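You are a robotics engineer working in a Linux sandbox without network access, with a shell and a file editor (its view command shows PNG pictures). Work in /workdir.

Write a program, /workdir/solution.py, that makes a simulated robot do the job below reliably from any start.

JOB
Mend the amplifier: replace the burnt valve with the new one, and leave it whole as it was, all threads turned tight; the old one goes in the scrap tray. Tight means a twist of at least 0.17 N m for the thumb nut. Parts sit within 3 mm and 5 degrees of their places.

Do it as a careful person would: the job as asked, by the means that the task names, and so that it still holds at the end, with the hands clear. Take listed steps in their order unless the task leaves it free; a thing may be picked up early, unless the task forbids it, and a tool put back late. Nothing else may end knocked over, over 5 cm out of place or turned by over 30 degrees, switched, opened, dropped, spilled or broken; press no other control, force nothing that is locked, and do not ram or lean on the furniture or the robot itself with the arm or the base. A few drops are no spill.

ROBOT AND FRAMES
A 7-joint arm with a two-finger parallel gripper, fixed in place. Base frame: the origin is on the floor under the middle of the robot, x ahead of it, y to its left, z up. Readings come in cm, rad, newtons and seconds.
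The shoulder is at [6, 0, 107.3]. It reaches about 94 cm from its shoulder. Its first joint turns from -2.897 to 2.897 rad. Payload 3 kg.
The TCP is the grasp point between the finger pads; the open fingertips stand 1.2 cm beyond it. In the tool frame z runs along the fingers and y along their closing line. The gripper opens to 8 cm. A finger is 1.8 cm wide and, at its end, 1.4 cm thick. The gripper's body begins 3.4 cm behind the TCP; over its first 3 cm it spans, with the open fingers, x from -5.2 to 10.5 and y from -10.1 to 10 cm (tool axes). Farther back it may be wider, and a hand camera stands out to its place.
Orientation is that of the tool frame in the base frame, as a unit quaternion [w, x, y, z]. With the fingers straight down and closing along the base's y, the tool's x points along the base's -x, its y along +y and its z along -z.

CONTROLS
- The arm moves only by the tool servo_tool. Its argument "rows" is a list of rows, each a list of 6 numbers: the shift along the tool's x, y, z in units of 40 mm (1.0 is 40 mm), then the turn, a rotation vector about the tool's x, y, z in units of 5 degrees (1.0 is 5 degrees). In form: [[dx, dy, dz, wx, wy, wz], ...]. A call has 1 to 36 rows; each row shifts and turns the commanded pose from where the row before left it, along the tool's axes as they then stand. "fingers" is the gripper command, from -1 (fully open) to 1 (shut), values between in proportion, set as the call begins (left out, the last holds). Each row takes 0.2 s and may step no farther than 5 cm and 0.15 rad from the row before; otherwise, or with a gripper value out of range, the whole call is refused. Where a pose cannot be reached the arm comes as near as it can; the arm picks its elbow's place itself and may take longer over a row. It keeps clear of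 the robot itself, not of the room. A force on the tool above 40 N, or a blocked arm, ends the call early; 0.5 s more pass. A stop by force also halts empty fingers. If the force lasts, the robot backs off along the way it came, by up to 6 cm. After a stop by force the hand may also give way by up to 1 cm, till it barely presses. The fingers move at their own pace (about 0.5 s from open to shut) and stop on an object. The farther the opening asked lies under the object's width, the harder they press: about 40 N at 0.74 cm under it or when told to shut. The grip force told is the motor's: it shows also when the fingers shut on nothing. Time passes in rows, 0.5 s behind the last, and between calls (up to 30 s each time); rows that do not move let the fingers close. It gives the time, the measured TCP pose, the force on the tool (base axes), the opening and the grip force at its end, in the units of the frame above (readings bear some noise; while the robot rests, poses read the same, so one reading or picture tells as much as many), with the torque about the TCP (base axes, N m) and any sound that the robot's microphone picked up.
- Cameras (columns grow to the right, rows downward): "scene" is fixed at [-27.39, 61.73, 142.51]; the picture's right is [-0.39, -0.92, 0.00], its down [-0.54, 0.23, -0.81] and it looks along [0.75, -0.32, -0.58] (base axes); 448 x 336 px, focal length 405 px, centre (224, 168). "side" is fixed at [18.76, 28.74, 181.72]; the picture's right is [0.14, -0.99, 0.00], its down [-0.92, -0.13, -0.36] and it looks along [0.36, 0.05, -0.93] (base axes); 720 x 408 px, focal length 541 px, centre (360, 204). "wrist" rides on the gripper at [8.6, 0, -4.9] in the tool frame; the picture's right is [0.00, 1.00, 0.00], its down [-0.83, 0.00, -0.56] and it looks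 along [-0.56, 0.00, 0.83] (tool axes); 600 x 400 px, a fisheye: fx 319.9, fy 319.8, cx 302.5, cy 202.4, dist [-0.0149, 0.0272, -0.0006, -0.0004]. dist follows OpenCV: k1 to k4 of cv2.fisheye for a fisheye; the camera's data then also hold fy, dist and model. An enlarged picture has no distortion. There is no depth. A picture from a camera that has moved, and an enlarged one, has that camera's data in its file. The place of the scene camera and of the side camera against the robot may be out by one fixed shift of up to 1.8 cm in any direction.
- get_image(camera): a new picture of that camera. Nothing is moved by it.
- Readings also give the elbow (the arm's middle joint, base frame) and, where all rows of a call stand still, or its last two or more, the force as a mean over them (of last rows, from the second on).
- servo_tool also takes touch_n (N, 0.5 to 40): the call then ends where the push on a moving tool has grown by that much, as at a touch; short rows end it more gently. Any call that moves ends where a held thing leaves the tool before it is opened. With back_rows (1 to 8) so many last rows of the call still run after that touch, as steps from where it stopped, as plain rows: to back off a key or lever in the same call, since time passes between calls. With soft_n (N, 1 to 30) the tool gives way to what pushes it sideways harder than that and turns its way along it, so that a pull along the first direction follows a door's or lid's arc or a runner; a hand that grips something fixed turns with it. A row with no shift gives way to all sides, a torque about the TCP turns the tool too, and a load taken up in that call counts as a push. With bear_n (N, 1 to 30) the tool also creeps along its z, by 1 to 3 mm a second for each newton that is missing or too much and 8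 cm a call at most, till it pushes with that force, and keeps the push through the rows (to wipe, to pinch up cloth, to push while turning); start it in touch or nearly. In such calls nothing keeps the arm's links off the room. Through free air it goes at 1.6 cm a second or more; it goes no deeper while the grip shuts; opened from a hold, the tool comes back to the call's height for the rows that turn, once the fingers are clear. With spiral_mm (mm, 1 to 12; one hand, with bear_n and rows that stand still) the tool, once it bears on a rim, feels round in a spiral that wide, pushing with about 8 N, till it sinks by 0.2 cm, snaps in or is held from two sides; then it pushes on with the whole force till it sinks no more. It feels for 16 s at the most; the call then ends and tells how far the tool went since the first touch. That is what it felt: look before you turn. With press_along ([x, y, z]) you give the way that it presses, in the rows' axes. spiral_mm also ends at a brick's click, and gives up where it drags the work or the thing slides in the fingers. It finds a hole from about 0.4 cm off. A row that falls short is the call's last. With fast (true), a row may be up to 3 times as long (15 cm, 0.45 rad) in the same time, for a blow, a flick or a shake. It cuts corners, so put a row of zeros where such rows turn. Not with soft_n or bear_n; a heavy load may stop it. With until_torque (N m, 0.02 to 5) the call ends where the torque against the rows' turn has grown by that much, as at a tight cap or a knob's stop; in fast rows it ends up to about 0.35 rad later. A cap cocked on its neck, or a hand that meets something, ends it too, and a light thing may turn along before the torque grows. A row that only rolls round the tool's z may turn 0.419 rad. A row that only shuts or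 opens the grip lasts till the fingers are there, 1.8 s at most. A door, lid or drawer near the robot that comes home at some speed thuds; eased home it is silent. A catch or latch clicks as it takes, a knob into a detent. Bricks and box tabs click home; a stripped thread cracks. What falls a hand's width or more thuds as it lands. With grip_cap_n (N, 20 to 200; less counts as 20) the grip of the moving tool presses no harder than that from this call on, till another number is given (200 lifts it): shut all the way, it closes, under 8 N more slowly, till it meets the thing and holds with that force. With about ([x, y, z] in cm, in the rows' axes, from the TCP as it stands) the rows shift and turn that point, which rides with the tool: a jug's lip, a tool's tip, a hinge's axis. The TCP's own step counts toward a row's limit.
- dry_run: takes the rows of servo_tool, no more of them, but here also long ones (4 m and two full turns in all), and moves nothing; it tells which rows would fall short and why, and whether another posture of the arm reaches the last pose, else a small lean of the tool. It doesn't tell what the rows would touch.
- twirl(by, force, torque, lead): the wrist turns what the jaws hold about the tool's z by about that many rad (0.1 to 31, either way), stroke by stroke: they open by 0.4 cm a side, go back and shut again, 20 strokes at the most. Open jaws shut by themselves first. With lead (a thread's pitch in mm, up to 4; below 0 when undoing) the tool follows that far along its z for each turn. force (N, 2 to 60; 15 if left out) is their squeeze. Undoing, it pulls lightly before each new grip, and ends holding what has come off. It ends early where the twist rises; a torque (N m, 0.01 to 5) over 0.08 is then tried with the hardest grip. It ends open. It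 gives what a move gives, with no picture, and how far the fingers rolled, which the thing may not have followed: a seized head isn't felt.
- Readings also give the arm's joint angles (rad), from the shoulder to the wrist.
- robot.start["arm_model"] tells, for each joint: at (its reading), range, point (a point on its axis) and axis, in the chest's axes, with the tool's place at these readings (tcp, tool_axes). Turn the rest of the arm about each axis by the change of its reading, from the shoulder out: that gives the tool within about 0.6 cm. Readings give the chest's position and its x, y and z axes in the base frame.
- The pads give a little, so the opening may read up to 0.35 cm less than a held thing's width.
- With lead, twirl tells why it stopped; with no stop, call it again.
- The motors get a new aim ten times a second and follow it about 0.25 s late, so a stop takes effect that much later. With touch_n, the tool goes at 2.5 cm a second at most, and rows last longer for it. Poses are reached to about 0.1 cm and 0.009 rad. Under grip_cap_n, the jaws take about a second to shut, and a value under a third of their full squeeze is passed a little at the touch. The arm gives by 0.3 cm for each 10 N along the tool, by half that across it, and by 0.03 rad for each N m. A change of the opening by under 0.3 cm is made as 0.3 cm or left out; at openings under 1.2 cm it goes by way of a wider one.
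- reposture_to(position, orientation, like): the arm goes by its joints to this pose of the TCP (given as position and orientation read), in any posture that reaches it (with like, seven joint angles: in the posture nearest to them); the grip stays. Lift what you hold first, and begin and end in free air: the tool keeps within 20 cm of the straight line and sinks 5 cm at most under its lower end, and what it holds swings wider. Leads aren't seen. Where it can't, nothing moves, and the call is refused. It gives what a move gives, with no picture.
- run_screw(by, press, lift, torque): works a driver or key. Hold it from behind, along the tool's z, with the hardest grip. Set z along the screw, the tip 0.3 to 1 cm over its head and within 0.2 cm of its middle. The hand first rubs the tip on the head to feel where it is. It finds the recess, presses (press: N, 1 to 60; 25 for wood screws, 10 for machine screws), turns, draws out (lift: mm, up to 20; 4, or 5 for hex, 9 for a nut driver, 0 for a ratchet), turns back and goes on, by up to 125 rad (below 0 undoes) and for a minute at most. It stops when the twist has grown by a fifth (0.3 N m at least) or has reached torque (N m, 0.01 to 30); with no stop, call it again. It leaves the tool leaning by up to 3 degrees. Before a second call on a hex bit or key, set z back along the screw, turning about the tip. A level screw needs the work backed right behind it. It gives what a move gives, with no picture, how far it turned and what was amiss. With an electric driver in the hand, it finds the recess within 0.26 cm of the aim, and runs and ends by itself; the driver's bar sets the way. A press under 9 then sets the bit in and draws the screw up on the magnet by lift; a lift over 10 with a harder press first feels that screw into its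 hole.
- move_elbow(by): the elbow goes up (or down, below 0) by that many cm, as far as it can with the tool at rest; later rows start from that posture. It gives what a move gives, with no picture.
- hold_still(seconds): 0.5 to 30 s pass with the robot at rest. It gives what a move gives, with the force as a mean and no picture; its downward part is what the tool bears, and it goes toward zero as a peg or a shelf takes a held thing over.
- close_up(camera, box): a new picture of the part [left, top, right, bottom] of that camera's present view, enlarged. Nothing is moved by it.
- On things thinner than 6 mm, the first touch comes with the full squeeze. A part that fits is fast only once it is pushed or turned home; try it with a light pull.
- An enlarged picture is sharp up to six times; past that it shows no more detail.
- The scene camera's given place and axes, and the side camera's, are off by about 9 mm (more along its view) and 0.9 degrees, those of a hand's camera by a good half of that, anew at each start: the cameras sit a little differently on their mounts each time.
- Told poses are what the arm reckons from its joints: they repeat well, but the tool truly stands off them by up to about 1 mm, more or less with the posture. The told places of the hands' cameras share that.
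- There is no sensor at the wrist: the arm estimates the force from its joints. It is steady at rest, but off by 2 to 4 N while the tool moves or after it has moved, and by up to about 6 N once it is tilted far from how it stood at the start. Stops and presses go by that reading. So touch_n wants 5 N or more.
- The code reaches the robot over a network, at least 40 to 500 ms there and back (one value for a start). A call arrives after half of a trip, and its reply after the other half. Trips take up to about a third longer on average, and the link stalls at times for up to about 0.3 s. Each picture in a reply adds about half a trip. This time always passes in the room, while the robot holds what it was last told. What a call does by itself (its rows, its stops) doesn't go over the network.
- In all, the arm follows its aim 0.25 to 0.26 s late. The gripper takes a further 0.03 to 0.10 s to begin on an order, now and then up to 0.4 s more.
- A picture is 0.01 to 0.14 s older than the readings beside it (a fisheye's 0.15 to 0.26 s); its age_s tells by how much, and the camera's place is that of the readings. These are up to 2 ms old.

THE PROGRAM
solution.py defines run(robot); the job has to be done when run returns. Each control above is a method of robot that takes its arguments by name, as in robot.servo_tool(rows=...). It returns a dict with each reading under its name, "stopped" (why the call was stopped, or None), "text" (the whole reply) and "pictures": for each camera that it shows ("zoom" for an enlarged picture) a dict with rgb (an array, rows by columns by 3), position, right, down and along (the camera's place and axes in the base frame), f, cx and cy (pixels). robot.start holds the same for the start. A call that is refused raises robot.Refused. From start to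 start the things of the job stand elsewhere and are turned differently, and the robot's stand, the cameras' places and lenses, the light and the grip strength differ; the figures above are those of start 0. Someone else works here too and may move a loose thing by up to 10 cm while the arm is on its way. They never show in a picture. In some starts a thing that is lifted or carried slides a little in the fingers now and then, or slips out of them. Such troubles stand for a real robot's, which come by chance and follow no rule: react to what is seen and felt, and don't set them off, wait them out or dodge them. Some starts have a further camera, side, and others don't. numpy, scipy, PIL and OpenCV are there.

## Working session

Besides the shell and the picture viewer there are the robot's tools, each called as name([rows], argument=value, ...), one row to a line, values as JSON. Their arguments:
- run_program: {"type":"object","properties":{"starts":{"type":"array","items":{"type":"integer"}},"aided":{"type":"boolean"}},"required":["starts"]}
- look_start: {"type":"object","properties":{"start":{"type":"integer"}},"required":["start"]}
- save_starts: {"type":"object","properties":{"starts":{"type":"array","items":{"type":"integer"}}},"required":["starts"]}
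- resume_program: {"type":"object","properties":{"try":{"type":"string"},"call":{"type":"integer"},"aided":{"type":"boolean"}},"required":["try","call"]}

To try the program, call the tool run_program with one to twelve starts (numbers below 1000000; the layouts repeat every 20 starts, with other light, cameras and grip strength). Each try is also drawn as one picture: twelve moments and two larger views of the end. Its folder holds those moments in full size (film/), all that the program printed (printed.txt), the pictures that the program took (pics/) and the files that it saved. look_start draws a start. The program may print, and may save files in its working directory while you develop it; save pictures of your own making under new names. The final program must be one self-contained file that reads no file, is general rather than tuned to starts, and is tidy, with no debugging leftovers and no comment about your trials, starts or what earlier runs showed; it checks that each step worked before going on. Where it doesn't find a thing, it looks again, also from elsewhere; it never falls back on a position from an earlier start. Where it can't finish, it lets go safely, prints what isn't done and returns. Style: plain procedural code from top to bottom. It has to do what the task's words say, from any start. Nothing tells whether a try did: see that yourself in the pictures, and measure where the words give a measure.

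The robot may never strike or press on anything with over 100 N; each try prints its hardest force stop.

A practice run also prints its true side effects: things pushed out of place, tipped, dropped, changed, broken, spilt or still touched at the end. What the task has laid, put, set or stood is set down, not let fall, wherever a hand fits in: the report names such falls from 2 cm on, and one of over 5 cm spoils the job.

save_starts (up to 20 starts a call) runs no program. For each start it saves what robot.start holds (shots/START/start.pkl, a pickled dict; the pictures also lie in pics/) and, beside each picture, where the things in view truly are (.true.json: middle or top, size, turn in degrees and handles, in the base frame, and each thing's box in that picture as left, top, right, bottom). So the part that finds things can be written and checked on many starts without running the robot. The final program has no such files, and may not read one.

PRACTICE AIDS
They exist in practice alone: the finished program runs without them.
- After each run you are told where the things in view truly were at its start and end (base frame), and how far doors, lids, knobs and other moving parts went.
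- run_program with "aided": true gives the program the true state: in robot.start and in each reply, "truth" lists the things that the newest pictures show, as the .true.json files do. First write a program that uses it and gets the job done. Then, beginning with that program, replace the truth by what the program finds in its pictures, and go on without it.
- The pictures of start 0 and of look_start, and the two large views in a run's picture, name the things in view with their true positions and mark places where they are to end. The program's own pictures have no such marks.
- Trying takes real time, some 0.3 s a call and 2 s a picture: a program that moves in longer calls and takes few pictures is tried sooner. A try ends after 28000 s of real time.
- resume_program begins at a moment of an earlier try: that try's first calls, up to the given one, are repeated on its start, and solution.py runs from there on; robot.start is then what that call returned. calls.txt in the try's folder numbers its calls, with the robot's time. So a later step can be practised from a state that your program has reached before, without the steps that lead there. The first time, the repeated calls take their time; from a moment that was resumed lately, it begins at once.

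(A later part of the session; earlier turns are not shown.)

```bash
cd /workdir && cat dev/src/30_plan.py dev/src/40_look.py
```

```text
# ---------------------------------------------------------------- keeping clear

HAND_BODY = np.array([((-1.95, -10.3, -5), (1.95, 10.3, -3.4)), ((-2.6, -10.4, -10.5), (2.6, 10.4, -5)),
                      ((-5.2, -2.2, -8.6), (-2.5, 2.2, -3.9)),  # the box opposite the camera
                      ((7, -1.7, -8), (10.7, 1.7, -4)), ((2.5, -0.8, -12), (8, 0.8, -6.5)),  # camera and stalk
                      ((-6.5, -9, -15), (6.5, 9, -10.5)), ((-5, -5, -26), (5, 5, -15))])  # wrist
FINGER = np.array([((-0.9, 0, -0.8), (0.9, 1.45, 1.2)), ((-1.05, 0, -3.4), (1.05, 2.6, -0.8))])


def finger_boxes(width):
    one = FINGER + [0, width / 2, 0]
    other = one.copy()
    other[..., 1] = -one[:, ::-1, 1]
    return np.vstack([one, other])


def thing(sort, position, frame=np.eye(3)):
    return SimpleNamespace(sort=sort, position=position, frame=frame)


def points_of(item):
    return item.position + item.sort.points @ item.frame.T


def seen_from(pose, item):
    """A thing in the frame of a tool whose fingers have shut on it."""
    return thing(item.sort, (item.position - pose.position) @ pose.frame * [1, 0, 1], pose.frame.T @ item.frame)


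def held_at(position, frame):
    """The held thing as it stands when the tool has this pose."""
    return thing(S.grip.sort, position + frame @ S.grip.position, frame @ S.grip.frame)


def obstacles(*spared):
    """Points all over what must not be touched."""
    return np.vstack([S.fixtures] + [points_of(item) for name, item in S.things.items()
                                     if name not in (S.holding, *spared)])


def gap_to(cloud, position, frame, boxes):
    """The least distance from a cloud of points to boxes at a pose, up to 5 cm."""
    local = (cloud - position) @ frame
    local = local[((local > boxes[:, 0].min(axis=0) - 5) & (local < boxes[:, 1].max(axis=0) + 5)).all(axis=1)]
    outside = np.maximum(np.maximum(boxes[:, 0] - local[:, None], local[:, None] - boxes[:, 1]), 0)
    return math.sqrt((outside ** 2).sum(axis=-1).min(initial=25))


def room_for(item, cloud):
    return gap_to(cloud, item.position, item.frame, np.array([(-item.sort.half, item.sort.half)]))


def has_room(load, cloud):
    """Whether a carried thing is clear of the table and all on it."""
    return room_for(load, cloud) > 1.0 and points_of(load)[:, 2].min() > S.origin[2] + 3.5


def lowest(position, frame, boxes):
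    """The height over the table of the lowest corner of boxes at a pose."""
    return position[2] - S.origin[2] + (boxes * frame[2]).min(axis=1).sum(axis=1).min()


def clearance(position, frame, width, cloud):
    boxes = np.vstack([HAND_BODY, finger_boxes(width)])
    return min(gap_to(cloud, position, frame, boxes), lowest(position, frame, HAND_BODY))


def reachable(position, frame, cloud=None):
    """Whether the arm comes to a pose short of its joints' ends, with its wrist clear."""
    q = posture(position, frame)
    if q is None or min((q - S.joint_low).min(), (S.joint_high - q).min()) < 0.12 or q[3] < 0.6:
        return False
    wrist = forward(q)[2][5]
    return wrist[2] > S.origin[2] + 9 and (cloud is None or np.linalg.norm(cloud - wrist, axis=1).min() > 9)


def option(cost, position, frame, width):
    return SimpleNamespace(cost=cost, position=position, frame=frame, width=width)


def usable(options, cloud, least=0.25):
    """The poses that the arm reaches and that the hand can come down to, the cheapest first."""
    free = []
    for pose in options:
        gap = clearance(pose.position, pose.frame, pose.width, cloud)
        if gap >= least and clearance(pose.position + 5 * UP, pose.frame, pose.width, cloud) >= least:
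            free.append((pose.cost + 1 / gap, pose))
    for _, pose in sorted(free, key=lambda pair: pair[0]):
        if all(reachable(pose.position + z * UP, pose.frame, cloud) for z in (0, 8)):
            yield pose


def choose(options, cloud, least=0.25):
    return next(usable(options, cloud, least), None)


def swing(position, frame):
    """How far the hand has to turn to come to a pose."""
    return abs(split(position, frame)[1] - present_heading())


def travel(position, frame):
    """Go up, across and down to a pose, no higher than it takes to clear everything."""
    cloud, (start, start_frame) = obstacles(), S.aim

    def passes(p, R):
        if S.holding and not has_room(held_at(p, R), cloud):
            return False
        return clearance(p, R, S.width, cloud) > 1.0 and lowest(p, R, finger_boxes(S.width)) > 3.5

    for height in min(start[2], position[2]) + np.arange(0, 42, 1.5):
        over_start, over_goal = (np.array([*p[:2], max(height, p[2])]) for p in (start, position))
        poses = [(over_start, start_frame)] + path((over_start, start_frame), (over_goal, frame), 1.5)
        if all(passes(*pose) for pose in poses):
            break
    else:
        raise Mishap("there is no free way")
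    if height > start[2] + 0.1:
        go(over_start, step=2.5)
    if abs(S.joints[2]) > 0.4:
        take_reading(S.robot.move_elbow(by=30))
    go(over_goal, frame, step=3.0)
    if height > position[2] + 0.1:
        go(position, frame, step=2.0)


# ---------------------------------------------------------------- looking

def look():
    """The wrist camera's view, without the fingers."""
    rest()
    view = corrected(view_of(S.robot.get_image(camera="wrist")["pictures"]["wrist"]), S.frame, S.camera_error)
    for low, high in finger_boxes(S.width):
        hide(view, S.position + box_points(low - 0.1, high + 0.1) @ S.frame.T)
    return view


def look_past():
    """The same, without what the fingers hold."""
    view = look()
    if S.holding:
        hide(view, points_of(held_at(S.position, S.frame)))
    return view


def look_down(spot, height, facing=None):
    """Look from straight above a spot, from that height or as little higher as the hand needs."""
    options, cloud = [], obstacles()
    for more in (0, 3, 6, 10, 15):
        for heading in S.back + np.arange(12) * 30 * DEG:
            frame = hand(heading, -20 * DEG)
            position = spot + (height + more) * UP - frame @ S.camera
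            if not S.holding or has_room(held_at(position, frame), cloud):
                turning = swing(position, frame) if facing is None else abs(wrap(heading - facing))
                options.append(option(0.2 * more + turning, position, frame, S.width))
    pose = choose(options, cloud, 1.5)
    if pose is None:
        raise Mishap("a place cannot be looked at")
    travel(pose.position, pose.frame)
    return look_past()


def hide_amplifier(view):
    for low, high in AMPLIFIER + [((-10.7, -1.6, CHASSIS_TOP), (10.7, 1.6, NUT_TOP))]:
        hide(view, S.origin + box_points(low, high, 3.0) @ S.axes.T)
    return view


def bar_in(view):
    """The likeliest pair of nuts on a red bar: how well they fit, and the middles of their tops."""
    spots = [part.mean(axis=0)[::-1] for part in blobs(view.colours["brass"] > 0.6, 6)[:25]]
    spots = [spot for spot in spots if ray(view, spot)[2] < -0.1]
    best = (0.0, None)
    for pair in itertools.combinations(spots, 2):
        under = [at_height(view, spot, view.position[2] - 1) for spot in pair]
        z = view.position[2] - 2 * STUD_U / apart(*under)
        if not 60 < z < 115:
            continue
        nuts = np.array([at_height(view, spot, z) for spot in pair]) + 0.4 * UP
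        frame = turn(heading_of(nuts[1] - nuts[0]) * UP)
        fits = [contrast(view, BAR.outline[::2], nuts.mean(axis=0) - 1.8 * UP, frame, 0.8)]
        fits += [contrast(view, NUT.outline[:1], nut - 0.65 * UP, frame, 0.7) for nut in nuts]
        if min(fits) > best[0]:
            best = (min(fits), nuts)
    return best


def set_bench(nuts):
    """Lay the bench axes through the nuts' tops; the amplifier's back is its side away from the robot."""
    S.origin = nuts.mean(axis=0) - NUT_TOP * UP
    S.back = heading_of(nuts[1] - nuts[0]) + math.pi / 2
    if level(S.back) @ (S.origin - S.shoulder) < 0:
        S.back += math.pi
    S.axes = turn((S.back - math.pi / 2) * UP)


def find_amplifier():
    """Take a hint from the first pictures, or look round for one, and confirm it from above."""
    home, height = S.position.copy(), S.position[2]
    hints = sorted((bar_in(view_of(picture)) for picture in S.robot.start["pictures"].values()),
                   key=lambda hint: -hint[0])
    for bearing in [None] * len(hints) + [0, 40, -40, 80, -80]:
        if bearing is None:
            fit, nuts = hints.pop(0)
        else:
            go(S.shoulder + turn(bearing * DEG * UP) @ (home - S.shoulder), hand(bearing * DEG))
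            fit, nuts = bar_in(look())
        if fit < 0.25:
            continue
        set_bench(nuts)
        over = bench(0, -8, 36)
        if not move(np.array([*over[:2], max(height, over[2])]), hand(S.back)) or not move(over):
            continue
        fit, nuts = bar_in(look())
        if fit > 0.45:
            set_bench(nuts)
            return
    raise Trouble("the amplifier was not found")


def nut_hole(view, top):
    """The middle of the hole in a nut whose top is about at that place; None if no hole shows."""
    for _ in range(2):
        near = top + square(0.65, 0.025)
        cool, radius = sample(view, "cool", near), apart(near, top)
        if np.isnan(cool).any():
            return None
        weight = ramp(cool - np.median(cool[(radius > 0.55) & (radius < 0.65)]), 0.2, 0.5) * (radius < 0.6)
        if weight.sum() < 100:
            return None
        top = np.tensordot(weight, near) / weight.sum()
    return top


def fit_camera(sightings, nut_height=None):
    """Work out how the wrist camera sits and where the nuts are, from sightings of their holes."""
    def nuts_of(x):
        return np.column_stack([x[6:10].reshape(2, 2), [x[10]] * 2])

    def misfit(x):
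        nuts = nuts_of(x)
        off = [x[:3] / 0.8, x[3:6] / 0.01, [(apart(*nuts) - 2 * STUD_U) / 0.05]]
        if nut_height is not None:
            off.append([(x[10] - nut_height) / 0.02])
        for view, frame, side, pixel in sightings:
            view = corrected(view, frame, x[:6])
            off.append(np.cross(ray(view, pixel), nuts[side] - 0.1 * UP - view.position) / 0.04)
        return np.concatenate(off)

    start = [*S.camera_error, *bench(-STUD_U, 0, 0)[:2], *bench(STUD_U, 0, NUT_TOP)]
    x = least_squares(misfit, start, loss="soft_l1", x_scale=[1] * 3 + [0.05] * 3 + [1] * 5).x
    S.camera_error = x[:6]
    set_bench(nuts_of(x))
    dbg("camera", len(sightings), x[:3].round(2), (x[3:6] / DEG).round(2), "rms", misfit(x)[8:].std().round(2) * 0.04, "origin", S.origin.round(2), "back", round(S.back / DEG, 2))


def calibrate():
    """Sight the nuts from all round, and feel the bar for its height."""
    sightings = []
    for place, heading, pitch in (((0, -1, 26), 0, 0), ((-3.4, 0, 27), -90, 0), ((-6, 0, 24), -60, 20),
                                  ((4, -1, 23), 30, 20), ((3.4, 0, 27), 90, 0), ((0, 0, 26), 150, 0),
                                  ((-3, 0, 27), 90, -25), ((2, 0, 21), 90, 0)):
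        position, frame = bench(*place), hand(S.back + heading * DEG, pitch * DEG)
        if not reachable(position, frame):
            continue
        go(position, frame)
        view = look()
        as_told = corrected(view, S.frame, -S.camera_error)
        for side, u in enumerate((-STUD_U, STUD_U)):
            middle, _, fit = match(view, NUT, bench(u, 0, NUT_TOP - 0.65), 2.5)
            hole = nut_hole(view, middle + 0.65 * UP) if fit > 0.45 else None
            if hole is not None:
                sightings.append((as_told, S.frame, side, project(view, hole)))
        if len(sightings) > 2:
            fit_camera(sightings)
    if len(sightings) < 8:
        raise Trouble("the nuts were not seen well enough")
    fingers(0)
    go(bench(0, 0, BAR_TOP + 2.4))
    if feel(bench(0, 0, BAR_TOP + 0.4), S.origin[2] + BAR_TOP + 1.2):
        rest()
        fit_camera(sightings, S.position[2] - 1.2 - BAR_TOP + NUT_TOP)
    rise(5)
    fingers(8)


def from_edge(points):
    """How far points lie behind the table's front edge."""
    return on_bench(points)[..., 1] - S.front


def on_table(points):
    """Whether points lie over the table, outside the amplifier."""
    u, v, _ = np.moveaxis(on_bench(points), -1, 0)
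    return (v > S.front) & (v < 16) & ((abs(u) > 15) | (v < -4.2))


def spot_thing(view, sort, near, reach):
    """A thing of that sort lying on the table in a view, and how well it fits."""
    centre = np.array([*near[:2], S.origin[2] + sort.half[2]])
    position, frame, fit = match(view, sort, centre, reach, on_table)
    return thing(sort, position, frame), fit


def survey():
    """Map the table: its extent, the loose things of the job, and whatever else stands on it."""
    S.fixtures = S.origin + np.vstack([box_points(*box) for box in AMPLIFIER] + [BEHIND]) @ S.axes.T
    S.things = {"bar": thing(BAR, bench(0, 0, BAR_TOP - 0.5), S.axes)}
    for side, u in (("left", -1), ("right", 1)):
        S.things[side + " nut"] = thing(NUT, bench(u * STUD_U, 0, NUT_TOP - 0.65))
        S.things[side + " valve"] = thing(NEW_VALVE, bench(u * SOCKET_U, 0, VALVE_TOP - VALVE_END), upright(S.back))
    views = []
    for u in (0, 22, -22, -38):
        view = look_down(bench(u, -16, 0), 36, S.back)
        if not views:
            before = np.array([bench(u, v, 0) for u in range(-20, 21) for v in range(-17, -8)])
            S.wood = [np.nanmedian(sample(view, colour, before)) for colour in ("warm", "cool")]
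            view = look()
        views.append(hide_amplifier(view))
    cells = np.array([[bench(u, v, 0) for v in range(-35, 17)] for u in range(-60, 46)])
    woods = np.array([sample(view, "wood", cells) for view in views])
    wood, seen = (woods > 0.5).any(axis=0), np.isfinite(woods).any(axis=0)
    share = (woods > 0.5).sum(axis=(0, 1)) / np.maximum(np.isfinite(woods).sum(axis=(0, 1)), 1)
    S.front = on_bench(cells[0, 1 + np.argmax(share[2:25] - share[:23])])[1]
    for name, sort in (("tray", TRAY), ("holder", HOLDER), ("new valve", NEW_VALVE)):
        item, fit = max((spot_thing(view, sort, view.position, 24) for view in views), key=lambda seen: seen[1])
        dbg("survey", name, on_bench(item.position).round(1), round(fit, 2))
        if fit > 0.5:
            S.things[name] = item
    others = cells[ndimage.binary_opening(seen & ~wood, np.ones((2, 2))) & on_table(cells)]
    for item in S.things.values():
        others = others[(abs((others - item.position) @ item.frame) > item.sort.half + 3.5).any(axis=1)]
    others = others[cKDTree(S.fixtures).query(others)[0] > 3.5]
    S.fixtures = np.vstack([S.fixtures, others + 2 * UP, others + 4.5 * UP])
    dbg("clutter", len(others), on_bench(others)[:, 0].max(initial=-99).round(), "front", S.front)


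def locate(name, sort):
    """Find a thing that lies on the table, where it last was or anywhere else, and sight it from above."""
    close = 28 if sort.half[0] > 6 else 17
    places = [(S.things[name].position, close, 12), (S.things[name].position, 30, 20)] if name in S.things else []
    places += [(bench(u, v, 0), 30, 20) for u, v in ((-22, -6), (0, -14), (22, -6), (-36, -4), (-22, 8), (22, 8))]
    for spot, height, reach in places:
        for _ in range(3):
            spot = np.array([*spot[:2], S.origin[2]])
            view = hide_amplifier(look_down(spot, height))
            item, fit = spot_thing(view, sort, spot, reach)
            dbg("locate", name, on_bench(item.position).round(2), round(wrap(heading_of(item.frame[:, 0]) - S.back + math.pi / 2) / DEG, 1), round(fit, 2))
            if fit < 0.45:
                break
            if apart(item.position, spot) < 2.5 and height == close:
                if fit < 0.58:
                    break
                S.things[name] = item
                return item
            spot, height, reach = item.position, close, 6
    raise Trouble(f"the {name} was not found")
```

```bash
cd /workdir && cat dev/src/50_handle.py dev/src/60_fasten.py
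```

```text
# ---------------------------------------------------------------- taking and putting

def must_choose(options, *spared):
    pose = choose(options, obstacles(*spared))
    if pose is None:
        raise Mishap("the hand has no room")
    return pose


def from_above(position, headings, width):
    return [option(0.3 * swing(position, hand(heading)), position, hand(heading), width) for heading in headings]


def all_round(count=24):
    return S.back + np.arange(count) * 2 * math.pi / count


def fit_of(view, item):
    """How well a thing shows where it is thought to be."""
    frame = item.frame
    if item.sort is NEW_VALVE or item.sort is OLD_VALVE:
        side = unit(np.cross(view.position - item.position, frame[:, 0]))
        frame = np.column_stack([frame[:, 0], side, np.cross(frame[:, 0], side)])
    return contrast(view, item.sort.outline, item.position, frame)


def still_there(name):
    """Check from where the hand hovers that a loose thing has not been moved."""
    fit = fit_of(look_past(), S.things[name])
    dbg("still there", name, round(fit, 2))
    if fit < 0.25:
        raise Mishap(f"the {name} is no longer where it was")


def reach_for(pose, name=None):
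    """Bring the open fingers down round a thing; a named one is looked at once more on the way."""
    fingers(pose.width)
    travel(pose.position + 4.5 * UP, pose.frame)
    if name:
        still_there(name)
    if feel(pose.position, step=0.3):
        raise Mishap("the fingers met something on their way down")


def grip(name):
    """Shut the fingers on a thing, which has to prove as wide as it should be."""
    item = S.things[name]
    fingers(0)
    if not -0.55 < S.width - 2 * item.sort.half[1] < 0.2:
        raise Mishap(f"the {name} is not between the fingers")
    S.holding, S.grip, S.taken_with = name, seen_from(S, item), S.aim[1]


def release(width):
    S.things[S.holding] = held_at(S.position, S.frame)
    fingers(width)


def pick_up(name, pose):
    reach_for(pose, name)
    grip(name)
    dbg(peek())
    rise(3)


def cross_turn(position, frame, width, cloud):
    """The hand's frame a quarter turn on, if it has room to go there; else None."""
    for way in sorted((1, -1), key=lambda way: abs(split(position, frame)[1] + way - easy_heading(position))):
        frames = [turn(way * angle * DEG * UP) @ frame for angle in (0, 22, 45, 68, 90)]
        if all(clearance(position, frame, width, cloud) > 0.3 for frame in frames):
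            return frames[-1] if reachable(position, frames[-1], cloud) else None
    return None


def pick_up_centred(name, position):
    """Take a round thing from above; gripped one way and then across, it comes to the fingers' middle."""
    cloud, width = obstacles(name), 2 * S.things[name].sort.half[1] + 1.2
    options = from_above(position, all_round(), width + 1)
    for pose in options:
        pose.across = cross_turn(position, pose.frame, width, cloud)
        pose.cost += 5 * (pose.across is None)
    pose = must_choose(options, name)
    reach_for(pose, name)
    grip(name)
    if pose.across is not None:
        centre = S.position.copy()
        release(width)
        go(centre, pose.across)
        grip(name)
        S.grip.position[0] = 0.0
    dbg("centred", pose.across is not None, peek())
    rise(3)


def ease():
    """Take the push off the tool after it has borne on something."""
    for _ in range(4):
        rest()
        if S.force[2] < 4:
            break
        servo([[*(0.01 * S.force[2] * S.frame[2]), 0, 0, 0]])
    aim_at_reading()


def set_down(pose):
    """Lower the held thing from just over a pose till it is borne, and let go of it."""
    dbg(peek())
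    feel(pose.position - 0.7 * UP, pose.position[2])
    if S.position[2] > pose.position[2] + 1.2:
        raise Mishap(f"the {S.holding} did not come to rest where it should")
    release(pose.width)
    rise(4)


def park(suits=lambda item: True):
    """Put the held thing down, lying as it lay, on a free part of the table that suits it."""
    name, cloud, load = S.holding, obstacles(), held_at(S.position, S.taken_with)
    around = cKDTree(cloud[cloud[:, 2] < S.origin[2] + 6, :2])
    spots = np.array([bench(u, v, load.sort.half[2]) for u in range(-40, 40, 2) for v in range(-21, 12)])
    options = []
    for angle in all_round(12) - split(S.position, S.taken_with)[1]:
        spin = turn(angle * UP)
        frame = spin @ S.taken_with
        feet = spots[:, None] + box_points(-load.sort.half, load.sort.half, 3.0) @ (spin @ load.frame).T
        room = np.minimum(around.query(feet[..., :2])[0], 0.8 * from_edge(feet)).min(axis=1)
        costs = 20 / room.clip(0.1, 8) + 0.08 * apart(spots, load.position)
        if S.place["new valve"] != "amplifier" and name != "new valve":
            costs += 0.3 * np.maximum(0, 14 - apart(feet, S.things["holder"].position).min(axis=1))
        costs[room < 2.0] = np.inf
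        for _ in range(25):
            best = costs.argmin()
            if np.isfinite(costs[best]):
                position = spots[best] - frame @ S.grip.position
                options.append(option(costs[best] + 0.3 * swing(position, frame), position, frame, S.width + 1.5))
            costs[apart(spots, spots[best]) < 2.5] = np.inf
    for pose in usable(options, cloud):
        if suits(held_at(pose.position, pose.frame)):
            break
    else:
        raise Mishap(f"there is no room on the table for the {name}")
    dbg("park", name, on_bench(pose.position).round(1))
    travel(pose.position + 3 * UP, pose.frame)
    set_down(pose)


# ---------------------------------------------------------------- the nuts

def stud(side, z):
    return bench(side * STUD_U, 0, z)


def nut_name(side):
    return "left nut" if side < 0 else "right nut"


def twirl(**options):
    take_reading(S.robot.twirl(**options))
    aim_at_reading()


def feel_studs():
    """Grip each nut two ways: the hand gives toward the stud, which tells where that stands."""
    tops = []
    for side in (-1, 1):
        top = stud(side, NUT_TOP)
        fingers(4.5)
        for angle in (-45, 45, -45):
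            frame = hand(easy_heading(top) + angle * DEG)
            if apart(S.position, top) > 1:
                reach_for(option(0, top + 0.15 * UP, frame, 4.5))
            else:
                go(top + 0.15 * UP, frame)
            grip(nut_name(side))
            rest()
            top = top + S.frame[:, 1] * ((S.position - top) @ S.frame[:, 1]) * [1, 1, 0]
            dbg("stud", side, on_bench(top).round(3))
            fingers(4.5)
        tops.append(top)
        rise(3)
    set_bench(np.array(tops))
    dbg("studs apart", apart(*tops), S.origin, S.back / DEG)


def take_nut_off(side):
    name = nut_name(side)
    if S.place[name] == "amplifier":
        top = stud(side, NUT_TOP + 0.15)
        frame = hand(easy_heading(top))
        reach_for(option(0, top, frame, 4.0))
        for calls in range(1, 8):
            twirl(by=-31, force=20, lead=-1.0)
            if "come off" in S.stopped:
                break
            go(top + min(0.2 * calls, 0.4) * UP, frame)
        else:
            raise Mishap(f"the {name} does not come off")
        grip(name)
        S.grip.position[2] = NUT_SIZE[2] / 2 + 0.15
        S.place[name] = "loose"
        rise(2.5)
    if S.holding:
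        cloud = obstacles()
        park(lambda nut: any(cross_turn(nut.position + 0.8 * UP, hand(heading), 4, cloud) is not None
                             for heading in all_round(8)))


def put_nut_on(side):
    name = nut_name(side)
    if S.holding:
        park()
    nut = locate(name, NUT)
    pick_up_centred(name, nut.position + (NUT_SIZE[2] / 2 + 0.15) * UP)
    frame = hand(easy_heading(stud(side, 0)))
    start = stud(side, BAR_TOP + 0.6 + NUT_SIZE[2] / 2) - frame @ S.grip.position
    lower_onto(start, frame, f"the {name} does not go on its stud")
    release(3.4)
    S.place[name] = "amplifier"
    for _ in range(3):
        twirl(by=25, force=40, lead=1.0, torque=0.25)
        if S.stopped or S.position[2] < S.origin[2] + NUT_TOP + 0.1:
            break
    S.things[name] = thing(NUT, stud(side, NUT_TOP - NUT_SIZE[2] / 2))
    fingers(4.0)
    rise(3)


def lower_onto(seat, frame, complaint):
    """Lower the held thing over a stud or two, feeling round for them if it comes to rest too high."""
    travel(seat + 3 * UP, frame)
    dbg(peek())
    feel(seat - 0.3 * UP, seat[2])
    if S.position[2] > seat[2] + 0.3:
        servo([STILL] * 4, bear_n=10, spiral_mm=4)
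        ease()
        if S.position[2] > seat[2] + 0.45:
            raise Mishap(complaint)


def tighten(side):
    """Turn a nut with the hardest grip till the twist stands well over what the wrist reads when free."""
    name, top = nut_name(side), stud(side, NUT_TOP + 0.12)
    first = easy_heading(top) + 60 * DEG
    reach_for(option(0, top, hand(first + 10 * DEG), 4.0))
    for _ in range(12):
        go(top, hand(first + 10 * DEG))
        go(top, hand(first))
        rest()
        free = S.reading["moment"][2]
        grip(name)
        for step in range(1, 25):
            move(top, hand(first - step * 5 * DEG), loaded=True)
            twist = S.reading["moment"][2] - free
            if twist > 0.3:
                break
        dbg("twist", side, step, round(twist, 2), round(free, 2))
        fingers(4.0)
        if twist > 0.3:
            rise(3)
            return
    raise Mishap(f"the {name} does not get tight")


# ---------------------------------------------------------------- the bar

def bar_grasps(bar):
    """Grips a little off the bar's middle, so that the camera sees the hole on its side."""
    return [pose for way in (1, -1) for pose in from_above(
        bar.position + way * 1.5 * bar.frame[:, 0] + (BAR_SIZE[2] / 2 + 0.35) * UP,
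        [heading_of(-way * bar.frame[:, 0])], 4.5)]


def take_bar_off():
    if S.place["bar"] == "amplifier":
        S.things["bar"] = thing(BAR, bench(0, 0, BAR_TOP - BAR_SIZE[2] / 2), S.axes)
        reach_for(must_choose(bar_grasps(S.things["bar"]), "bar", "left valve", "right valve"))
        grip("bar")
        dbg(peek())
        S.place["bar"] = "loose"
        go(S.aim[0] + 3.5 * UP, step=0.5)
    if S.holding:
        park()


def put_bar_on():
    if S.holding:
        park()
    pick_up("bar", must_choose(bar_grasps(locate("bar", BAR)), "bar"))
    middle = bench(0, 0, BAR_TOP - BAR_SIZE[2] / 2)
    frame = min((hand(S.back + way * math.pi / 2) for way in (1, -1)),
                key=lambda frame: abs(split(middle, frame)[1] - easy_heading(middle)))
    lower_onto(middle - frame @ S.grip.position, frame, "the bar does not go on its studs")
    release(4.5)
    S.place["bar"] = "amplifier"
    rise(4)
```

```bash
cd /workdir && cat dev/src/70_valves.py dev/src/80_job.py; cat dev/build.sh dev/resume.sh dev/ev.sh dev/log.sh; cat dev/lib.py dev/pics.py; ls dev tmp | head -100
```

```text
# ---------------------------------------------------------------- lying valves

def valve_grasps(valve, sides, pitches, rolls, places):
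    """Grips across a lying valve. Side 1 has the camera over its pins; the first of each list is the best."""
    axis, options = valve.frame[:, 0], []
    for side, pitch, roll, along, raised, width in itertools.product(sides, pitches, rolls, places, (0.15, 0.6), (5.2, 4.2)):
        spin = turn(roll * DEG * axis)
        frame = spin @ hand(heading_of(-side * axis), pitch * DEG)
        position = valve.position + along * axis + raised * spin[:, 2]
        if lowest(position, frame, finger_boxes(width)) > valve.position[2] - S.origin[2] - BASE_RADIUS + 0.15:
            cost = 0.04 * abs(pitch - pitches[0]) + 0.05 * abs(roll) + 0.4 * abs(along - places[0]) + raised
            options.append(option(cost + 0.5 * (5.2 - width), position, frame, width))
    return options


def plain_grasp(name, valve, pitches=(0, -15, 15, -30), rolls=(0, 12, -12), least=0.3):
    return choose(valve_grasps(valve, (1, -1), pitches, rolls, (-0.3, -1.5, -2.6, 2.0)), obstacles(name), least)


def way_out(name):
    """The least straight shift, along and across a hemmed-in valve, after which it can be gripped."""
    valve, cloud = S.things[name], obstacles(name)
    room, shifts = min(room_for(valve, cloud), 0.6), []
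    for way in np.arange(16) * math.pi / 8:
        for length in range(1, 15):
            shift = length * level(way)
            moved = thing(valve.sort, valve.position + valve.frame @ shift, valve.frame)
            if room_for(moved, cloud) < room - 0.05 or from_edge(points_of(moved)).min() < 1.0:
                break
            shifts.append((math.hypot(shift[0], 2 * shift[1]), shift, moved))
    for _, shift, moved in sorted(shifts, key=lambda entry: entry[0]):
        if plain_grasp(name, moved, [0], [0], 0.6) and stroke_for(name, shift):
            return shift
    raise Mishap(f"the {name} cannot be got at")


def stroke_for(name, shift):
    """Where shut fingertips start on a valve to move it part of a shift, and how far they go.
    Under them it slides along its length, but rolls across it, half as far as they do."""
    valve, cloud = S.things[name], obstacles(name)
    shift = shift / max(1, abs(shift[0]) / 5, abs(shift[1]) / 1.8)
    stroke, options = valve.frame @ (shift * [1, 2, 0]), []
    for heading, pitch, along in itertools.product(all_round(), (0, 10, 20, 30), (-2.5, -1.2, 0.3, 2.0)):
        frame = hand(heading, pitch * DEG)
        top = [along, 0 if pitch else -shift[1] / 2, BASE_RADIUS if along > VALVE_NECK else GLASS_RADIUS]
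        position = valve.position + valve.frame @ top - frame @ [0.8 if pitch else 0, 0, 1.2]
        if clearance(position + stroke - 0.3 * UP, frame, 0, cloud) > 0.3:
            cost = 0.2 * pitch + 0.3 * abs(along) + 0.1 * swing(position, frame)
            options.append(option(cost + 0.5 * abs(frame[:, 0] @ valve.frame[:, 1]), position, frame, 0))
    pose = choose(options, cloud)
    return pose and (pose, stroke)


def nudge(name):
    """Work a valve toward free room under a light press of the fingertips."""
    shift = way_out(name)
    pose, stroke = stroke_for(name, shift)
    dbg("nudge", shift.round(1), (stroke @ S.axes).round(1), "at", ((pose.position - S.things[name].position) @ S.things[name].frame).round(1), (pose.frame[:, 2] @ S.axes).round(2))
    travel(pose.position + 4.5 * UP, pose.frame)
    still_there(name)
    fingers(0)
    go(pose.position + 1.0 * UP, step=1.0)
    if feel(pose.position - 0.5 * UP, pose.position[2], step=0.08):
        move(S.aim[0] + stroke, step=0.15, loaded=True, bear_n=5, press_along=[float(x) for x in -S.frame[2]])
        aim_at_reading()
    go(S.aim[0] + 0.6 * UP, step=0.1)
    rise(3)
    fingers(8)


def lean_of(held):
    """The pitch of the hand at which a valve that is held so stands upright."""
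    return math.atan2(held.frame[0, 0], held.frame[2, 0])


# ---------------------------------------------------------------- the old valve

def find_burnt_valve():
    """The burnt valve is the one with the darker glass."""
    view = look_down(bench(0, 0, VALVE_TOP), 18)
    shades = {side: np.nanmedian(sample(view, "dark", bench(side * SOCKET_U, 0, VALVE_TOP - 0.4) + square(0.7, 0.1)))
              for side in (-1, 1)}
    dbg("shades", shades)
    if not abs(shades[1] - shades[-1]) > 0.3:
        raise Mishap("the burnt valve cannot be told from the good one")
    S.side = max(shades, key=shades.get)
    del S.things["left valve" if S.side < 0 else "right valve"]
    S.things["old valve"] = thing(OLD_VALVE, socket(VALVE_TOP - VALVE_END), upright(S.back))
    S.place["old valve"] = "amplifier"


def socket(z):
    return bench(S.side * SOCKET_U, 0, z)


def pull_old_valve():
    """Grip it from the front, leaning, so that the wrist can lay it down afterwards."""
    name = "old valve"
    options = [option(0.1 * (45 - pitch) + 0.5 * (z - 11.5), socket(z), hand(S.back + aside * DEG, pitch * DEG), 4.2)
               for pitch in (45, 40, 35, 30, 25) for aside in range(-60, 61, 10) for z in (11.5, 12.0, 12.4)]
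    reach_for(must_choose(options, name))
    grip(name)
    dbg(peek())
    S.place[name] = "loose"
    go(S.aim[0] + 3 * UP, step=0.3)


def tray_layings(tray):
    """Poses that lay the held valve in the tray, level or with its pins a little down."""
    options, walls, lean = [], points_of(tray), lean_of(S.grip)
    for heading, dip, along in itertools.product(all_round(), (2, 10, 16, 22, 28), (-3, -1.5, 0, 1.5, 3)):
        frame = hand(heading, lean - math.copysign(90 - dip, lean) * DEG)
        height = TRAY_FLOOR - TRAY.half[2] + BASE_RADIUS + VALVE_FOOT * math.sin(dip * DEG)
        position = tray.position + along * tray.frame[:, 0] + height * UP - frame @ S.grip.position
        room = room_for(held_at(position, frame), walls)
        if room > 0.8:
            options.append(option(0.1 * dip + 1.5 / room, position, frame, 4.2))
    return options


def in_tray(item):
    tray = S.things["tray"]
    return (abs((item.position - tray.position) @ tray.frame) < tray.sort.half - 1)[:2].all()


def scrap_old_valve():
    name = "old valve"
    tray = locate("tray", TRAY)
    if S.place[name] == "amplifier":
        pull_old_valve()
    for _ in range(10):
        if not S.holding:
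            valve = locate(name, OLD_VALVE)
            if in_tray(valve):
                S.place[name] = "tray"
                return
            pose = plain_grasp(name, valve)
            if pose is None:
                nudge(name)
                continue
            pick_up(name, pose)
        pose = must_choose(tray_layings(tray))
        travel(pose.position + 3 * UP, pose.frame)
        still_there("tray")
        set_down(pose)
    raise Mishap("the old valve does not stay in the tray")


# ---------------------------------------------------------------- the new valve

def in_holder():
    """The new valve as it stands in the holder."""
    return thing(NEW_VALVE, S.things["holder"].position + (HOLDER.half[2] + VALVE_FOOT) * UP, upright(S.back))


def standing_poses(held):
    """The poses in which the hand can stand a valve that is held so in the holder, the best first."""
    options = []
    for heading in all_round(36):
        frame = hand(heading, lean_of(held))
        position = in_holder().position - frame @ held.position
        options.append(option(0.3 * swing(position, frame), position, frame, 5.0))
    return usable(options, obstacles("new valve"))


def lifting_leans():
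    """The side and the pitches from which a lying valve can be gripped to end upright in the holder."""
    valve = thing(NEW_VALVE, bench(0, 0, BASE_RADIUS), turn([0, -VALVE_SLOPE, 0]))
    for side, pitches in ((1, (-45, -50, -41)), (-1, (25, 20))):
        helds = [seen_from(valve_grasps(valve, [side], [pitch], [0], [-2.0])[0], valve) for pitch in pitches]
        pitches = [pitch for pitch, held in zip(pitches, helds) if list(itertools.islice(standing_poses(held), 2, 3))]
        if pitches:
            return [side], pitches
    raise Mishap("the hand has no room at the holder")


def put_in_holder():
    """Stand the held new valve in the holder, trying round about if its pins miss the hole."""
    pose = next(standing_poses(S.grip), None)
    if pose is None:
        raise Mishap("the hand has no room at the holder")
    travel(pose.position + 4 * UP, pose.frame)
    still_there("holder")
    ahead = heading_of(np.cross(pose.frame[:, 1], UP))
    for offset in [0 * UP] + [r * level(ahead + a * DEG) for r in (0.25, 0.5) for a in (0, 180, 60, 240, 120, 300)]:
        go(pose.position + offset + 2.2 * UP, step=1.0)
        feel(pose.position + offset - 0.6 * UP, pose.position[2])
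        if S.position[2] < pose.position[2] + 0.8:
            break
        rise(0.7)
    else:
        raise Mishap("the new valve does not go into the holder")
    release(pose.width)
    S.things["new valve"] = in_holder()
    S.place["new valve"] = "holder"
    rise(5)


def stand_new_valve():
    """Stand the new valve up in the holder; where the hand has no room for that, shift the valve first."""
    name = "new valve"
    locate("holder", HOLDER)
    sides, pitches = lifting_leans()

    def lifting_grasp(valve):
        return choose(valve_grasps(valve, sides, pitches, [0], (-2.0, -2.6)), obstacles(name), 0.4)

    for _ in range(12):
        if S.holding:
            park(lifting_grasp)
        valve = locate(name, NEW_VALVE)
        pose = lifting_grasp(valve)
        if pose is not None:
            valve.frame = valve.frame @ turn([0, -VALVE_SLOPE, 0])
            pick_up(name, pose)
            put_in_holder()
            return
        pose = plain_grasp(name, valve)
        if pose is None:
            nudge(name)
        else:
            pick_up(name, pose)
    raise Mishap("the new valve cannot be brought to a free place")


def plug_new_valve():
    name = "new valve"
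    if S.place[name] == "loose" and not S.holding:
        carry_out(stand_new_valve)
    locate("holder", HOLDER)
    if S.holding:
        put_in_holder()
    S.things[name], S.place[name] = in_holder(), "loose"
    pick_up_centred(name, in_holder().position + 2.65 * UP)
    frame = hand(S.back + S.side * math.pi / 2 + 25 * DEG)
    seat = socket(VALVE_TOP - VALVE_END) - frame @ S.grip.position
    travel(seat + 3 * UP, frame)
    dbg(peek())
    feel(seat - 0.2 * UP, seat[2] + 1.05)
    for _ in range(7):
        if S.position[2] < seat[2] + 0.6:
            break
        servo([[0, 0, 0, 0, 0, 0.15]] * 12, bear_n=5, until_torque=0.15)
    else:
        ease()
        raise Mishap("the new valve's pins do not find their holes")
    S.heard = ""
    for _ in range(3):
        servo([STILL] * 10, bear_n=28)
        if "snap" in S.heard:
            break
    ease()
    if "snap" not in S.heard:
        raise Mishap("the new valve does not snap home")
    release(4.6)
    S.place[name] = "amplifier"
    rise(5)


# ---------------------------------------------------------------- the job

def carry_out(step, *arguments):
    """Do a step, and after a mishap get clear and do it again."""
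    for _ in range(5):
        dbg("=== step", step.__name__, arguments)
        try:
            return step(*arguments)
        except Mishap as mishap:
            print(f"{mishap}; trying again")
            dbg("!!! mishap", mishap)
            reason = mishap
            if not S.holding:
                fingers(max(S.width, 4.5))
            move(S.aim[0] + 3 * UP, step=1.0)
    raise Trouble(reason)


def run(robot):
    S.robot, S.holding, S.heard = robot, None, ""
    S.wood, S.camera_error = (0.25, -0.45), np.zeros(6)
    S.place = {"left nut": "amplifier", "right nut": "amplifier", "bar": "amplifier", "new valve": "loose"}
    take_reading(robot.start)
    aim_at_reading()
    read_arm_model(robot.start)
    S.camera = (np.array(robot.start["pictures"]["wrist"]["position"]) - S.position) @ S.frame
    try:
        for step, *arguments in ([find_amplifier], [calibrate], [survey], [stand_new_valve], [feel_studs], [take_nut_off, -1], [take_nut_off, 1],
                                 [take_bar_off], [find_burnt_valve], [scrap_old_valve], [plug_new_valve], [put_bar_on],
                                 [put_nut_on, -1], [put_nut_on, 1], [tighten, -1], [tighten, 1]):
            carry_out(step, *arguments)
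        rise(10)
    except (Trouble, robot.Refused) as trouble:
        print("not done:", step.__name__, trouble)
#!/bin/bash
# usage: build.sh [dev [extra.py]] | final
cd /workdir
if [ "$1" = final ]; then
  cat dev/src/*.py | grep -v '^\s*dbg(' > solution.py
else
  cat dev/src/*.py $2 dev/debug.py > solution.py
fi
python3 -m py_compile solution.py
#!/bin/bash
# usage: resume.sh rundir stateindex [extra.py] -> builds solution.py that resumes there; prints the call number
cd /workdir
python3 - "$1" "$2" <<'P'
import sys,pickle,base64,zlib
b=open('%s/state_%02d.pkl'%(sys.argv[1],int(sys.argv[2])),'rb').read()
open('tmp/resume.py','w').write('\nimport base64, zlib\nRESUME = zlib.decompress(base64.b64decode(%r))\n'%base64.b64encode(zlib.compress(b)))
print('call',pickle.loads(b)['n'])
P
cat dev/src/*.py $3 tmp/resume.py dev/debug.py > solution.py; python3 -m py_compile solution.py
#!/bin/bash
# usage: ev.sh rundir [regex]  -> event lines with the call number before them
awk '{ if (match($0,/^   #[0-9]+/)) { n=substr($1,2)+0; if ($0 ~ /left the tool|40 N|thud|REFUSED|crack/) print n": "substr($0,index($0,"->"),28) " SLIP/STOP " substr($0,length($0)-60) } else if ($0 !~ /^peek|^=== STATE|^camera|^stud/) print n": "$0 }' $1/log.txt | grep -E "${2:-.}" | sed 's/  */ /g; s/np.float[0-9]*//g' | cut -c1-${W:-130}
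#!/bin/bash
# usage: log.sh rundir [from [to]]  compact log
d=$1; a=${2:-0}; b=${3:-99999}
awk -v a=$a -v b=$b '{ if (match($0,/^   #[0-9]+/)) { n=substr($1,2)+0 } if (n>=a && n<=b) print }' $d/log.txt | sed "s/ q\[[^]]*\]//; s/servo_ //; s/'//g; s/the force on the tool changed by as much[^[]*/TOUCH /; s/^   #/#/; s/  */ /g; s/, /,/g" | cut -c1-${W:-190}
import pickle,glob,numpy as np,cv2,math,sys,os,re,importlib.util,types
sys.path.insert(0,'/workdir/dev')
import tools
from mont import mont
def loadp(f):
    p,st=pickle.load(open(f,'rb')); p['rgb']=cv2.imdecode(np.frombuffer(p['rgb'],np.uint8),1); return p,st
def surv(s): return sorted(glob.glob(f'/workdir/runs/01[789]_start{s}/p0*.pkl'))
def sol(files=None):
    m=types.ModuleType('sol'); src=''.join(open(f).read() for f in (files or sorted(glob.glob('/workdir/dev/src/*.py'))))
    m.dbg=lambda *a:None
    exec(compile(src,'sol','exec'),m.__dict__); return m
def bgr(a): return np.ascontiguousarray(a[:,:,::-1])
def layout(m,s):
    """put layout s into module m's state, as after survey"""
    L=pickle.load(open('/workdir/tmp/layouts.pkl','rb'))[s]; S=m.S; st=tools.start(s); o,u,v=tools.amp(s)
    m.read_arm_model(st); S.holding=None; S.heard=''; m.take_reading(st); m.aim_at_reading()
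    m.set_bench(np.array([o+[0,0,90.2]-9.2*u,o+[0,0,90.2]+9.2*u])); S.front=-21
    S.fixtures = S.origin + np.vstack([m.box_points(*box) for box in m.AMPLIFIER] + [m.BEHIND]+[np.array([(a,b,z) for a in range(-60,-50) for b in range(-15,16) for z in (2,4.5)])]) @ S.axes.T
    S.things={"bar": m.thing(m.BAR, m.bench(0, 0, m.BAR_TOP - 0.5), S.axes),'tray':m.thing(m.TRAY,m.bench(26,-1,1.5),m.turn(S.back*m.UP)),'holder':m.thing(m.HOLDER,*L['holder']),'new valve':m.thing(m.NEW_VALVE,*L['valve'])}
    for side, u in (("left", -1), ("right", 1)):
        S.things[side + " nut"] = m.thing(m.NUT, m.bench(u * 9.2, 0, 15.55))
        S.things[side + " valve"] = m.thing(m.NEW_VALVE, m.bench(u * 3.6, 0, 9.15), m.upright(S.back))
    S.joints=m.posture(m.bench(-20,-10,20),m.hand(S.back)); S.position=m.bench(-20,-10,20); S.frame=m.hand(S.back); m.aim_at_reading()
    S.camera=np.array([8.6,0,-4.9]); S.place={'new valve':'loose'}
def restore(m,f,s):
    """module state as at picture file f of start s"""
    p,st=loadp(f); S=m.S; vars(S).update(st)
    sorts=[v for v in vars(m).values() if isinstance(v,types.SimpleNamespace) and hasattr(v,'outline')]
    for it in list(getattr(S,'things',{}).values())+([S.grip] if hasattr(S,'grip') else []):
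        it.sort=[v for v in sorts if np.allclose(v.half,it.sort.half) and v.outline[0].colour==it.sort.outline[0].colour][0]
    view=m.corrected(m.view_of(p),S.frame,S.camera_error)
    for low,high in m.finger_boxes(S.width): m.hide(view,S.position+m.box_points(low-0.1,high+0.1)@S.frame.T)
    return p,view
def pfiles(run): return sorted(glob.glob(run+'/p[0-9]*.pkl'),key=lambda f:int(os.path.basename(f)[1:-4]))
"""pics.py run who-substring|numbers [cols size] -> tmp/m.png"""
import sys; sys.path.insert(0,'/workdir/dev')
from lib import *
def pick(run,key):
    fs=sorted(glob.glob(run+'/p[0-9]*.pkl'))
    if re.fullmatch(r'[0-9,]+',key): return [f for f in fs if int(os.path.basename(f)[1:-4]) in map(int,key.split(','))]
    return [f for f in fs if re.search(key,loadp(f)[1]['who'])]
if __name__=='__main__':
    ims=[]
    for run in sys.argv[1].split(','):
      for f in pick(run,sys.argv[2]):
        p,st=loadp(f); im=bgr(p['rgb']); im=np.clip(im*(110/max(np.median(im),40)),0,255).astype(np.uint8)
        cv2.putText(im,os.path.basename(f)[1:-4]+' '+st['who'].replace('look_past<','').replace('<carry_out','')[5:50],(3,18),0,0.6,(0,255,255),2); ims.append(im)
    mont(ims,'/workdir/tmp/m.png',int(sys.argv[3]) if len(sys.argv)>3 else 4,int(sys.argv[4]) if len(sys.argv)>4 else 400)
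dev:
base.py
build.sh
debug.py
ev.sh
layouts.py
lib.py
log.sh
mont.py
pics.py
resume.sh
show.sh
src
src_ctx3
tools.py

tmp:
all_scene_0.png
all_side_0.png
all_side_8.png
all_wrist_0.png
calib.pkl
inhand.py
inhand2.py
layouts.pkl
m.png
resume.py
t1.py
t10.py
t11.py
t12.py
t2.py
t3.py
t4.py
t5.py
t6.py
t7.py
t8.py
t9.py
x1.py
```

```bash
cd /workdir && cat dev/debug.py; cat dev/tools.py | head -60; ls runs | tail -15; ls runs/031_start3 | head -40; nproc; free -g
```

```text
# ======== development only
_logfile = open("log.txt", "w")
def dbg(*a):
    print(*a, file=_logfile, flush=True)

def peek():
    look()
    return "peek"

class _Log:
    def __init__(self, robot):
        self._r = robot; self.Refused = robot.Refused; self.start = robot.start; self.n = 0; self.saved = 0
    def __getattr__(self, name):
        f = getattr(self._r, name)
        def call(**kw):
            import sys
            fr, who = sys._getframe(1), []
            while fr and len(who) < 12:
                if fr.f_code.co_name not in ("servo", "move", "call", "_run", "run", "<module>", "<lambda>"): who.append(fr.f_code.co_name)
                if fr.f_code.co_name == "run": break
                fr = fr.f_back
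            full = "<".join(who); who = "<".join([w for w in who if w not in ("go", "carry_out", "look_past")][:3])
            try:
                r = f(**kw)
            except Exception as e:
                self.n += 1
                dbg("   #%d %s REFUSED %s [%s]" % (self.n, name, e, who)); raise
            self.n += 1
            if "truth" in r: S.truth = r["truth"]
            if "position" in r:
                p = np.array(r["position"])
                b = np.round(on_bench(p), 2).tolist() if hasattr(S, "origin") else p
                o = {k: (len(v) if k == "rows" else round(v, 2) if isinstance(v, float) else v) for k, v in kw.items() if k not in ("like", "position", "orientation")}
                dbg("   #%d %.0fs %s %s -> %s F%s Mz%.2f w%.2f g%.0f q%s %s %s [%s]" % (self.n, r["t"], name[:6], o, b, r["ft_force"], r["moment"][2], r["gripper_width"], r["grip_force"], np.round(r["joint angles"], 2).tolist(), (r["stopped"] or "")[:110], r.get("heard") or "", who))
            else:
                dbg("   #%d %s %s [%s]" % (self.n, name, {k: v for k, v in kw.items() if k != "rows"}, who))
                if r.get("pictures"):
                    import pickle
                    pic = dict(next(iter(r["pictures"].values())))
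                    pic["rgb"] = cv2.imencode(".png", pic["rgb"])[1].tobytes()
                    st = {k: v for k, v in vars(S).items() if k not in ("robot", "reading", "views", "maps")}
                    st["reading"] = {k: v for k, v in getattr(S, "reading", {}).items() if k != "pictures"}
                    st["who"] = full
                    pickle.dump((pic, st), open("p%03d.pkl" % self.n, "wb"))
            return r
        return call

_run = run
def run(robot):
    try:
        _run(_Log(robot))
    except Exception as e:
        import traceback
        dbg(traceback.format_exc()); print("CRASH", repr(e)[:100])

# resume support: the state is saved before each top-level step
import pickle as _pk, sys as _sys
_SORTS = {k: v for k, v in globals().items() if isinstance(v, SimpleNamespace) and hasattr(v, "outline")}
_carry_out, _depth, _index = carry_out, [0], [0]
def carry_out(step, *a):
    if _depth[0] == 0:
        _index[0] += 1
        if "RESUME" in globals():
            st = _pk.loads(RESUME)
            if _index[0] < st["index"]: return
            if _index[0] == st["index"]:
                vars(S).update(st["S"]); S.robot.n = st["n"]
                for it in list(S.things.values()) + ([S.grip] if hasattr(S, "grip") else []):
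                    it.sort = [v for v in _SORTS.values() if np.allclose(v.half, it.sort.half) and v.outline[0].colour == it.sort.outline[0].colour][0]
        _pk.dump({"index": _index[0], "n": S.robot.n, "S": {k: v for k, v in vars(S).items() if k not in ("robot", "reading")}}, open("state_%02d.pkl" % _index[0], "wb"))
        dbg("=== STATE", _index[0], "call", S.robot.n)
    _depth[0] += 1
    try:
        return _carry_out(step, *a)
    finally:
        _depth[0] -= 1
if "RESUME" in globals():
    read_arm_model = lambda start: None
    _run0 = run
    def run(robot):
        robot.start.setdefault("pictures", {})
        robot.start["pictures"] = {"wrist": {"position": [0, 0, 0]}}
        _run0(robot)
import pickle,json,numpy as np,cv2,math,glob,os
def start(s): return pickle.load(open(f'/workdir/shots/{s}/start.pkl','rb'))
def things(s):
    T={}
    for c in ('side','scene','wrist'):
        f=f'/workdir/shots/{s}/pics/000_{c}.true.json'
        if os.path.exists(f):
            for t in json.load(open(f))['things']:
                T[(t['name'],tuple(t.get('centre',t.get('top'))))]=t
    return list(T.values())
def amp(s):
    b=[t for t in things(s) if t['name']=='retainer bar'][0]
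    a=math.radians(b['yaw'])
    return np.array(b['centre'][:2]+[0]),np.array([math.cos(a),math.sin(a),0]),np.array([-math.sin(a),math.cos(a),0])
def load(f):
    d=json.load(open(f[:-4]+'.json'))
    d={k:(np.array(v) if isinstance(v,list) else v) for k,v in d.items()}
    d['rgb']=cv2.imread(f)[:,:,::-1].copy()
    return d
def proj(pic,P):
    d=np.asarray(P,float)-pic['position']
    x,y,z=d@pic['right'],d@pic['down'],d@pic['along']
    if 'dist' in pic:
        r=np.hypot(x,y);th=np.arctan2(r,z);k=pic['dist']
        td=th*(1+k[0]*th**2+k[1]*th**4+k[2]*th**6+k[3]*th**8)
        s=td/np.maximum(r,1e-9)
        return np.stack([pic['cx']+pic['f']*x*s,pic['cy']+pic['fy']*y*s],-1)
    return np.stack([pic['cx']+pic['f']*x/z,pic['cy']+pic['f']*y/z],-1)
def ortho(pic,o,u,v,z,ur,vr,res):
    U,V=np.meshgrid(np.arange(ur[0],ur[1],res),np.arange(vr[1],vr[0],-res))
    P=o*[1,1,0]+U[...,None]*u+V[...,None]*v+[0,0,z]
    q=proj(pic,P).astype(np.float32)
    return cv2.remap(pic['rgb'],q[...,0],q[...,1],cv2.INTER_LINEAR)
030_start7
030_start8
030_start9
031_start1
031_start10
031_start11
031_start12
031_start13
031_start15
031_start16
031_start17
031_start19
031_start2
031_start3
031_start8
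calls.txt
film
film.png
log.txt
p004.pkl
p007.pkl
p010.pkl
p013.pkl
p016.pkl
p019.pkl
p022.pkl
p025.pkl
p028.pkl
p038.pkl
p040.pkl
p044.pkl
p048.pkl
p051.pkl
p054.pkl
p057.pkl
p061.pkl
p065.pkl
p071.pkl
p077.pkl
p081.pkl
p085.pkl
p090.pkl
p142.pkl
p163.pkl
p174.pkl
p180.pkl
p186.pkl
p189.pkl
p196.pkl
p203.pkl
p205.pkl
p211.pkl
p216.pkl
p220.pkl
p227.pkl
2
               total        used        free      shared  buff/cache   available
Mem:               3           0           3           0           0           3
Swap:              0           0           0
```

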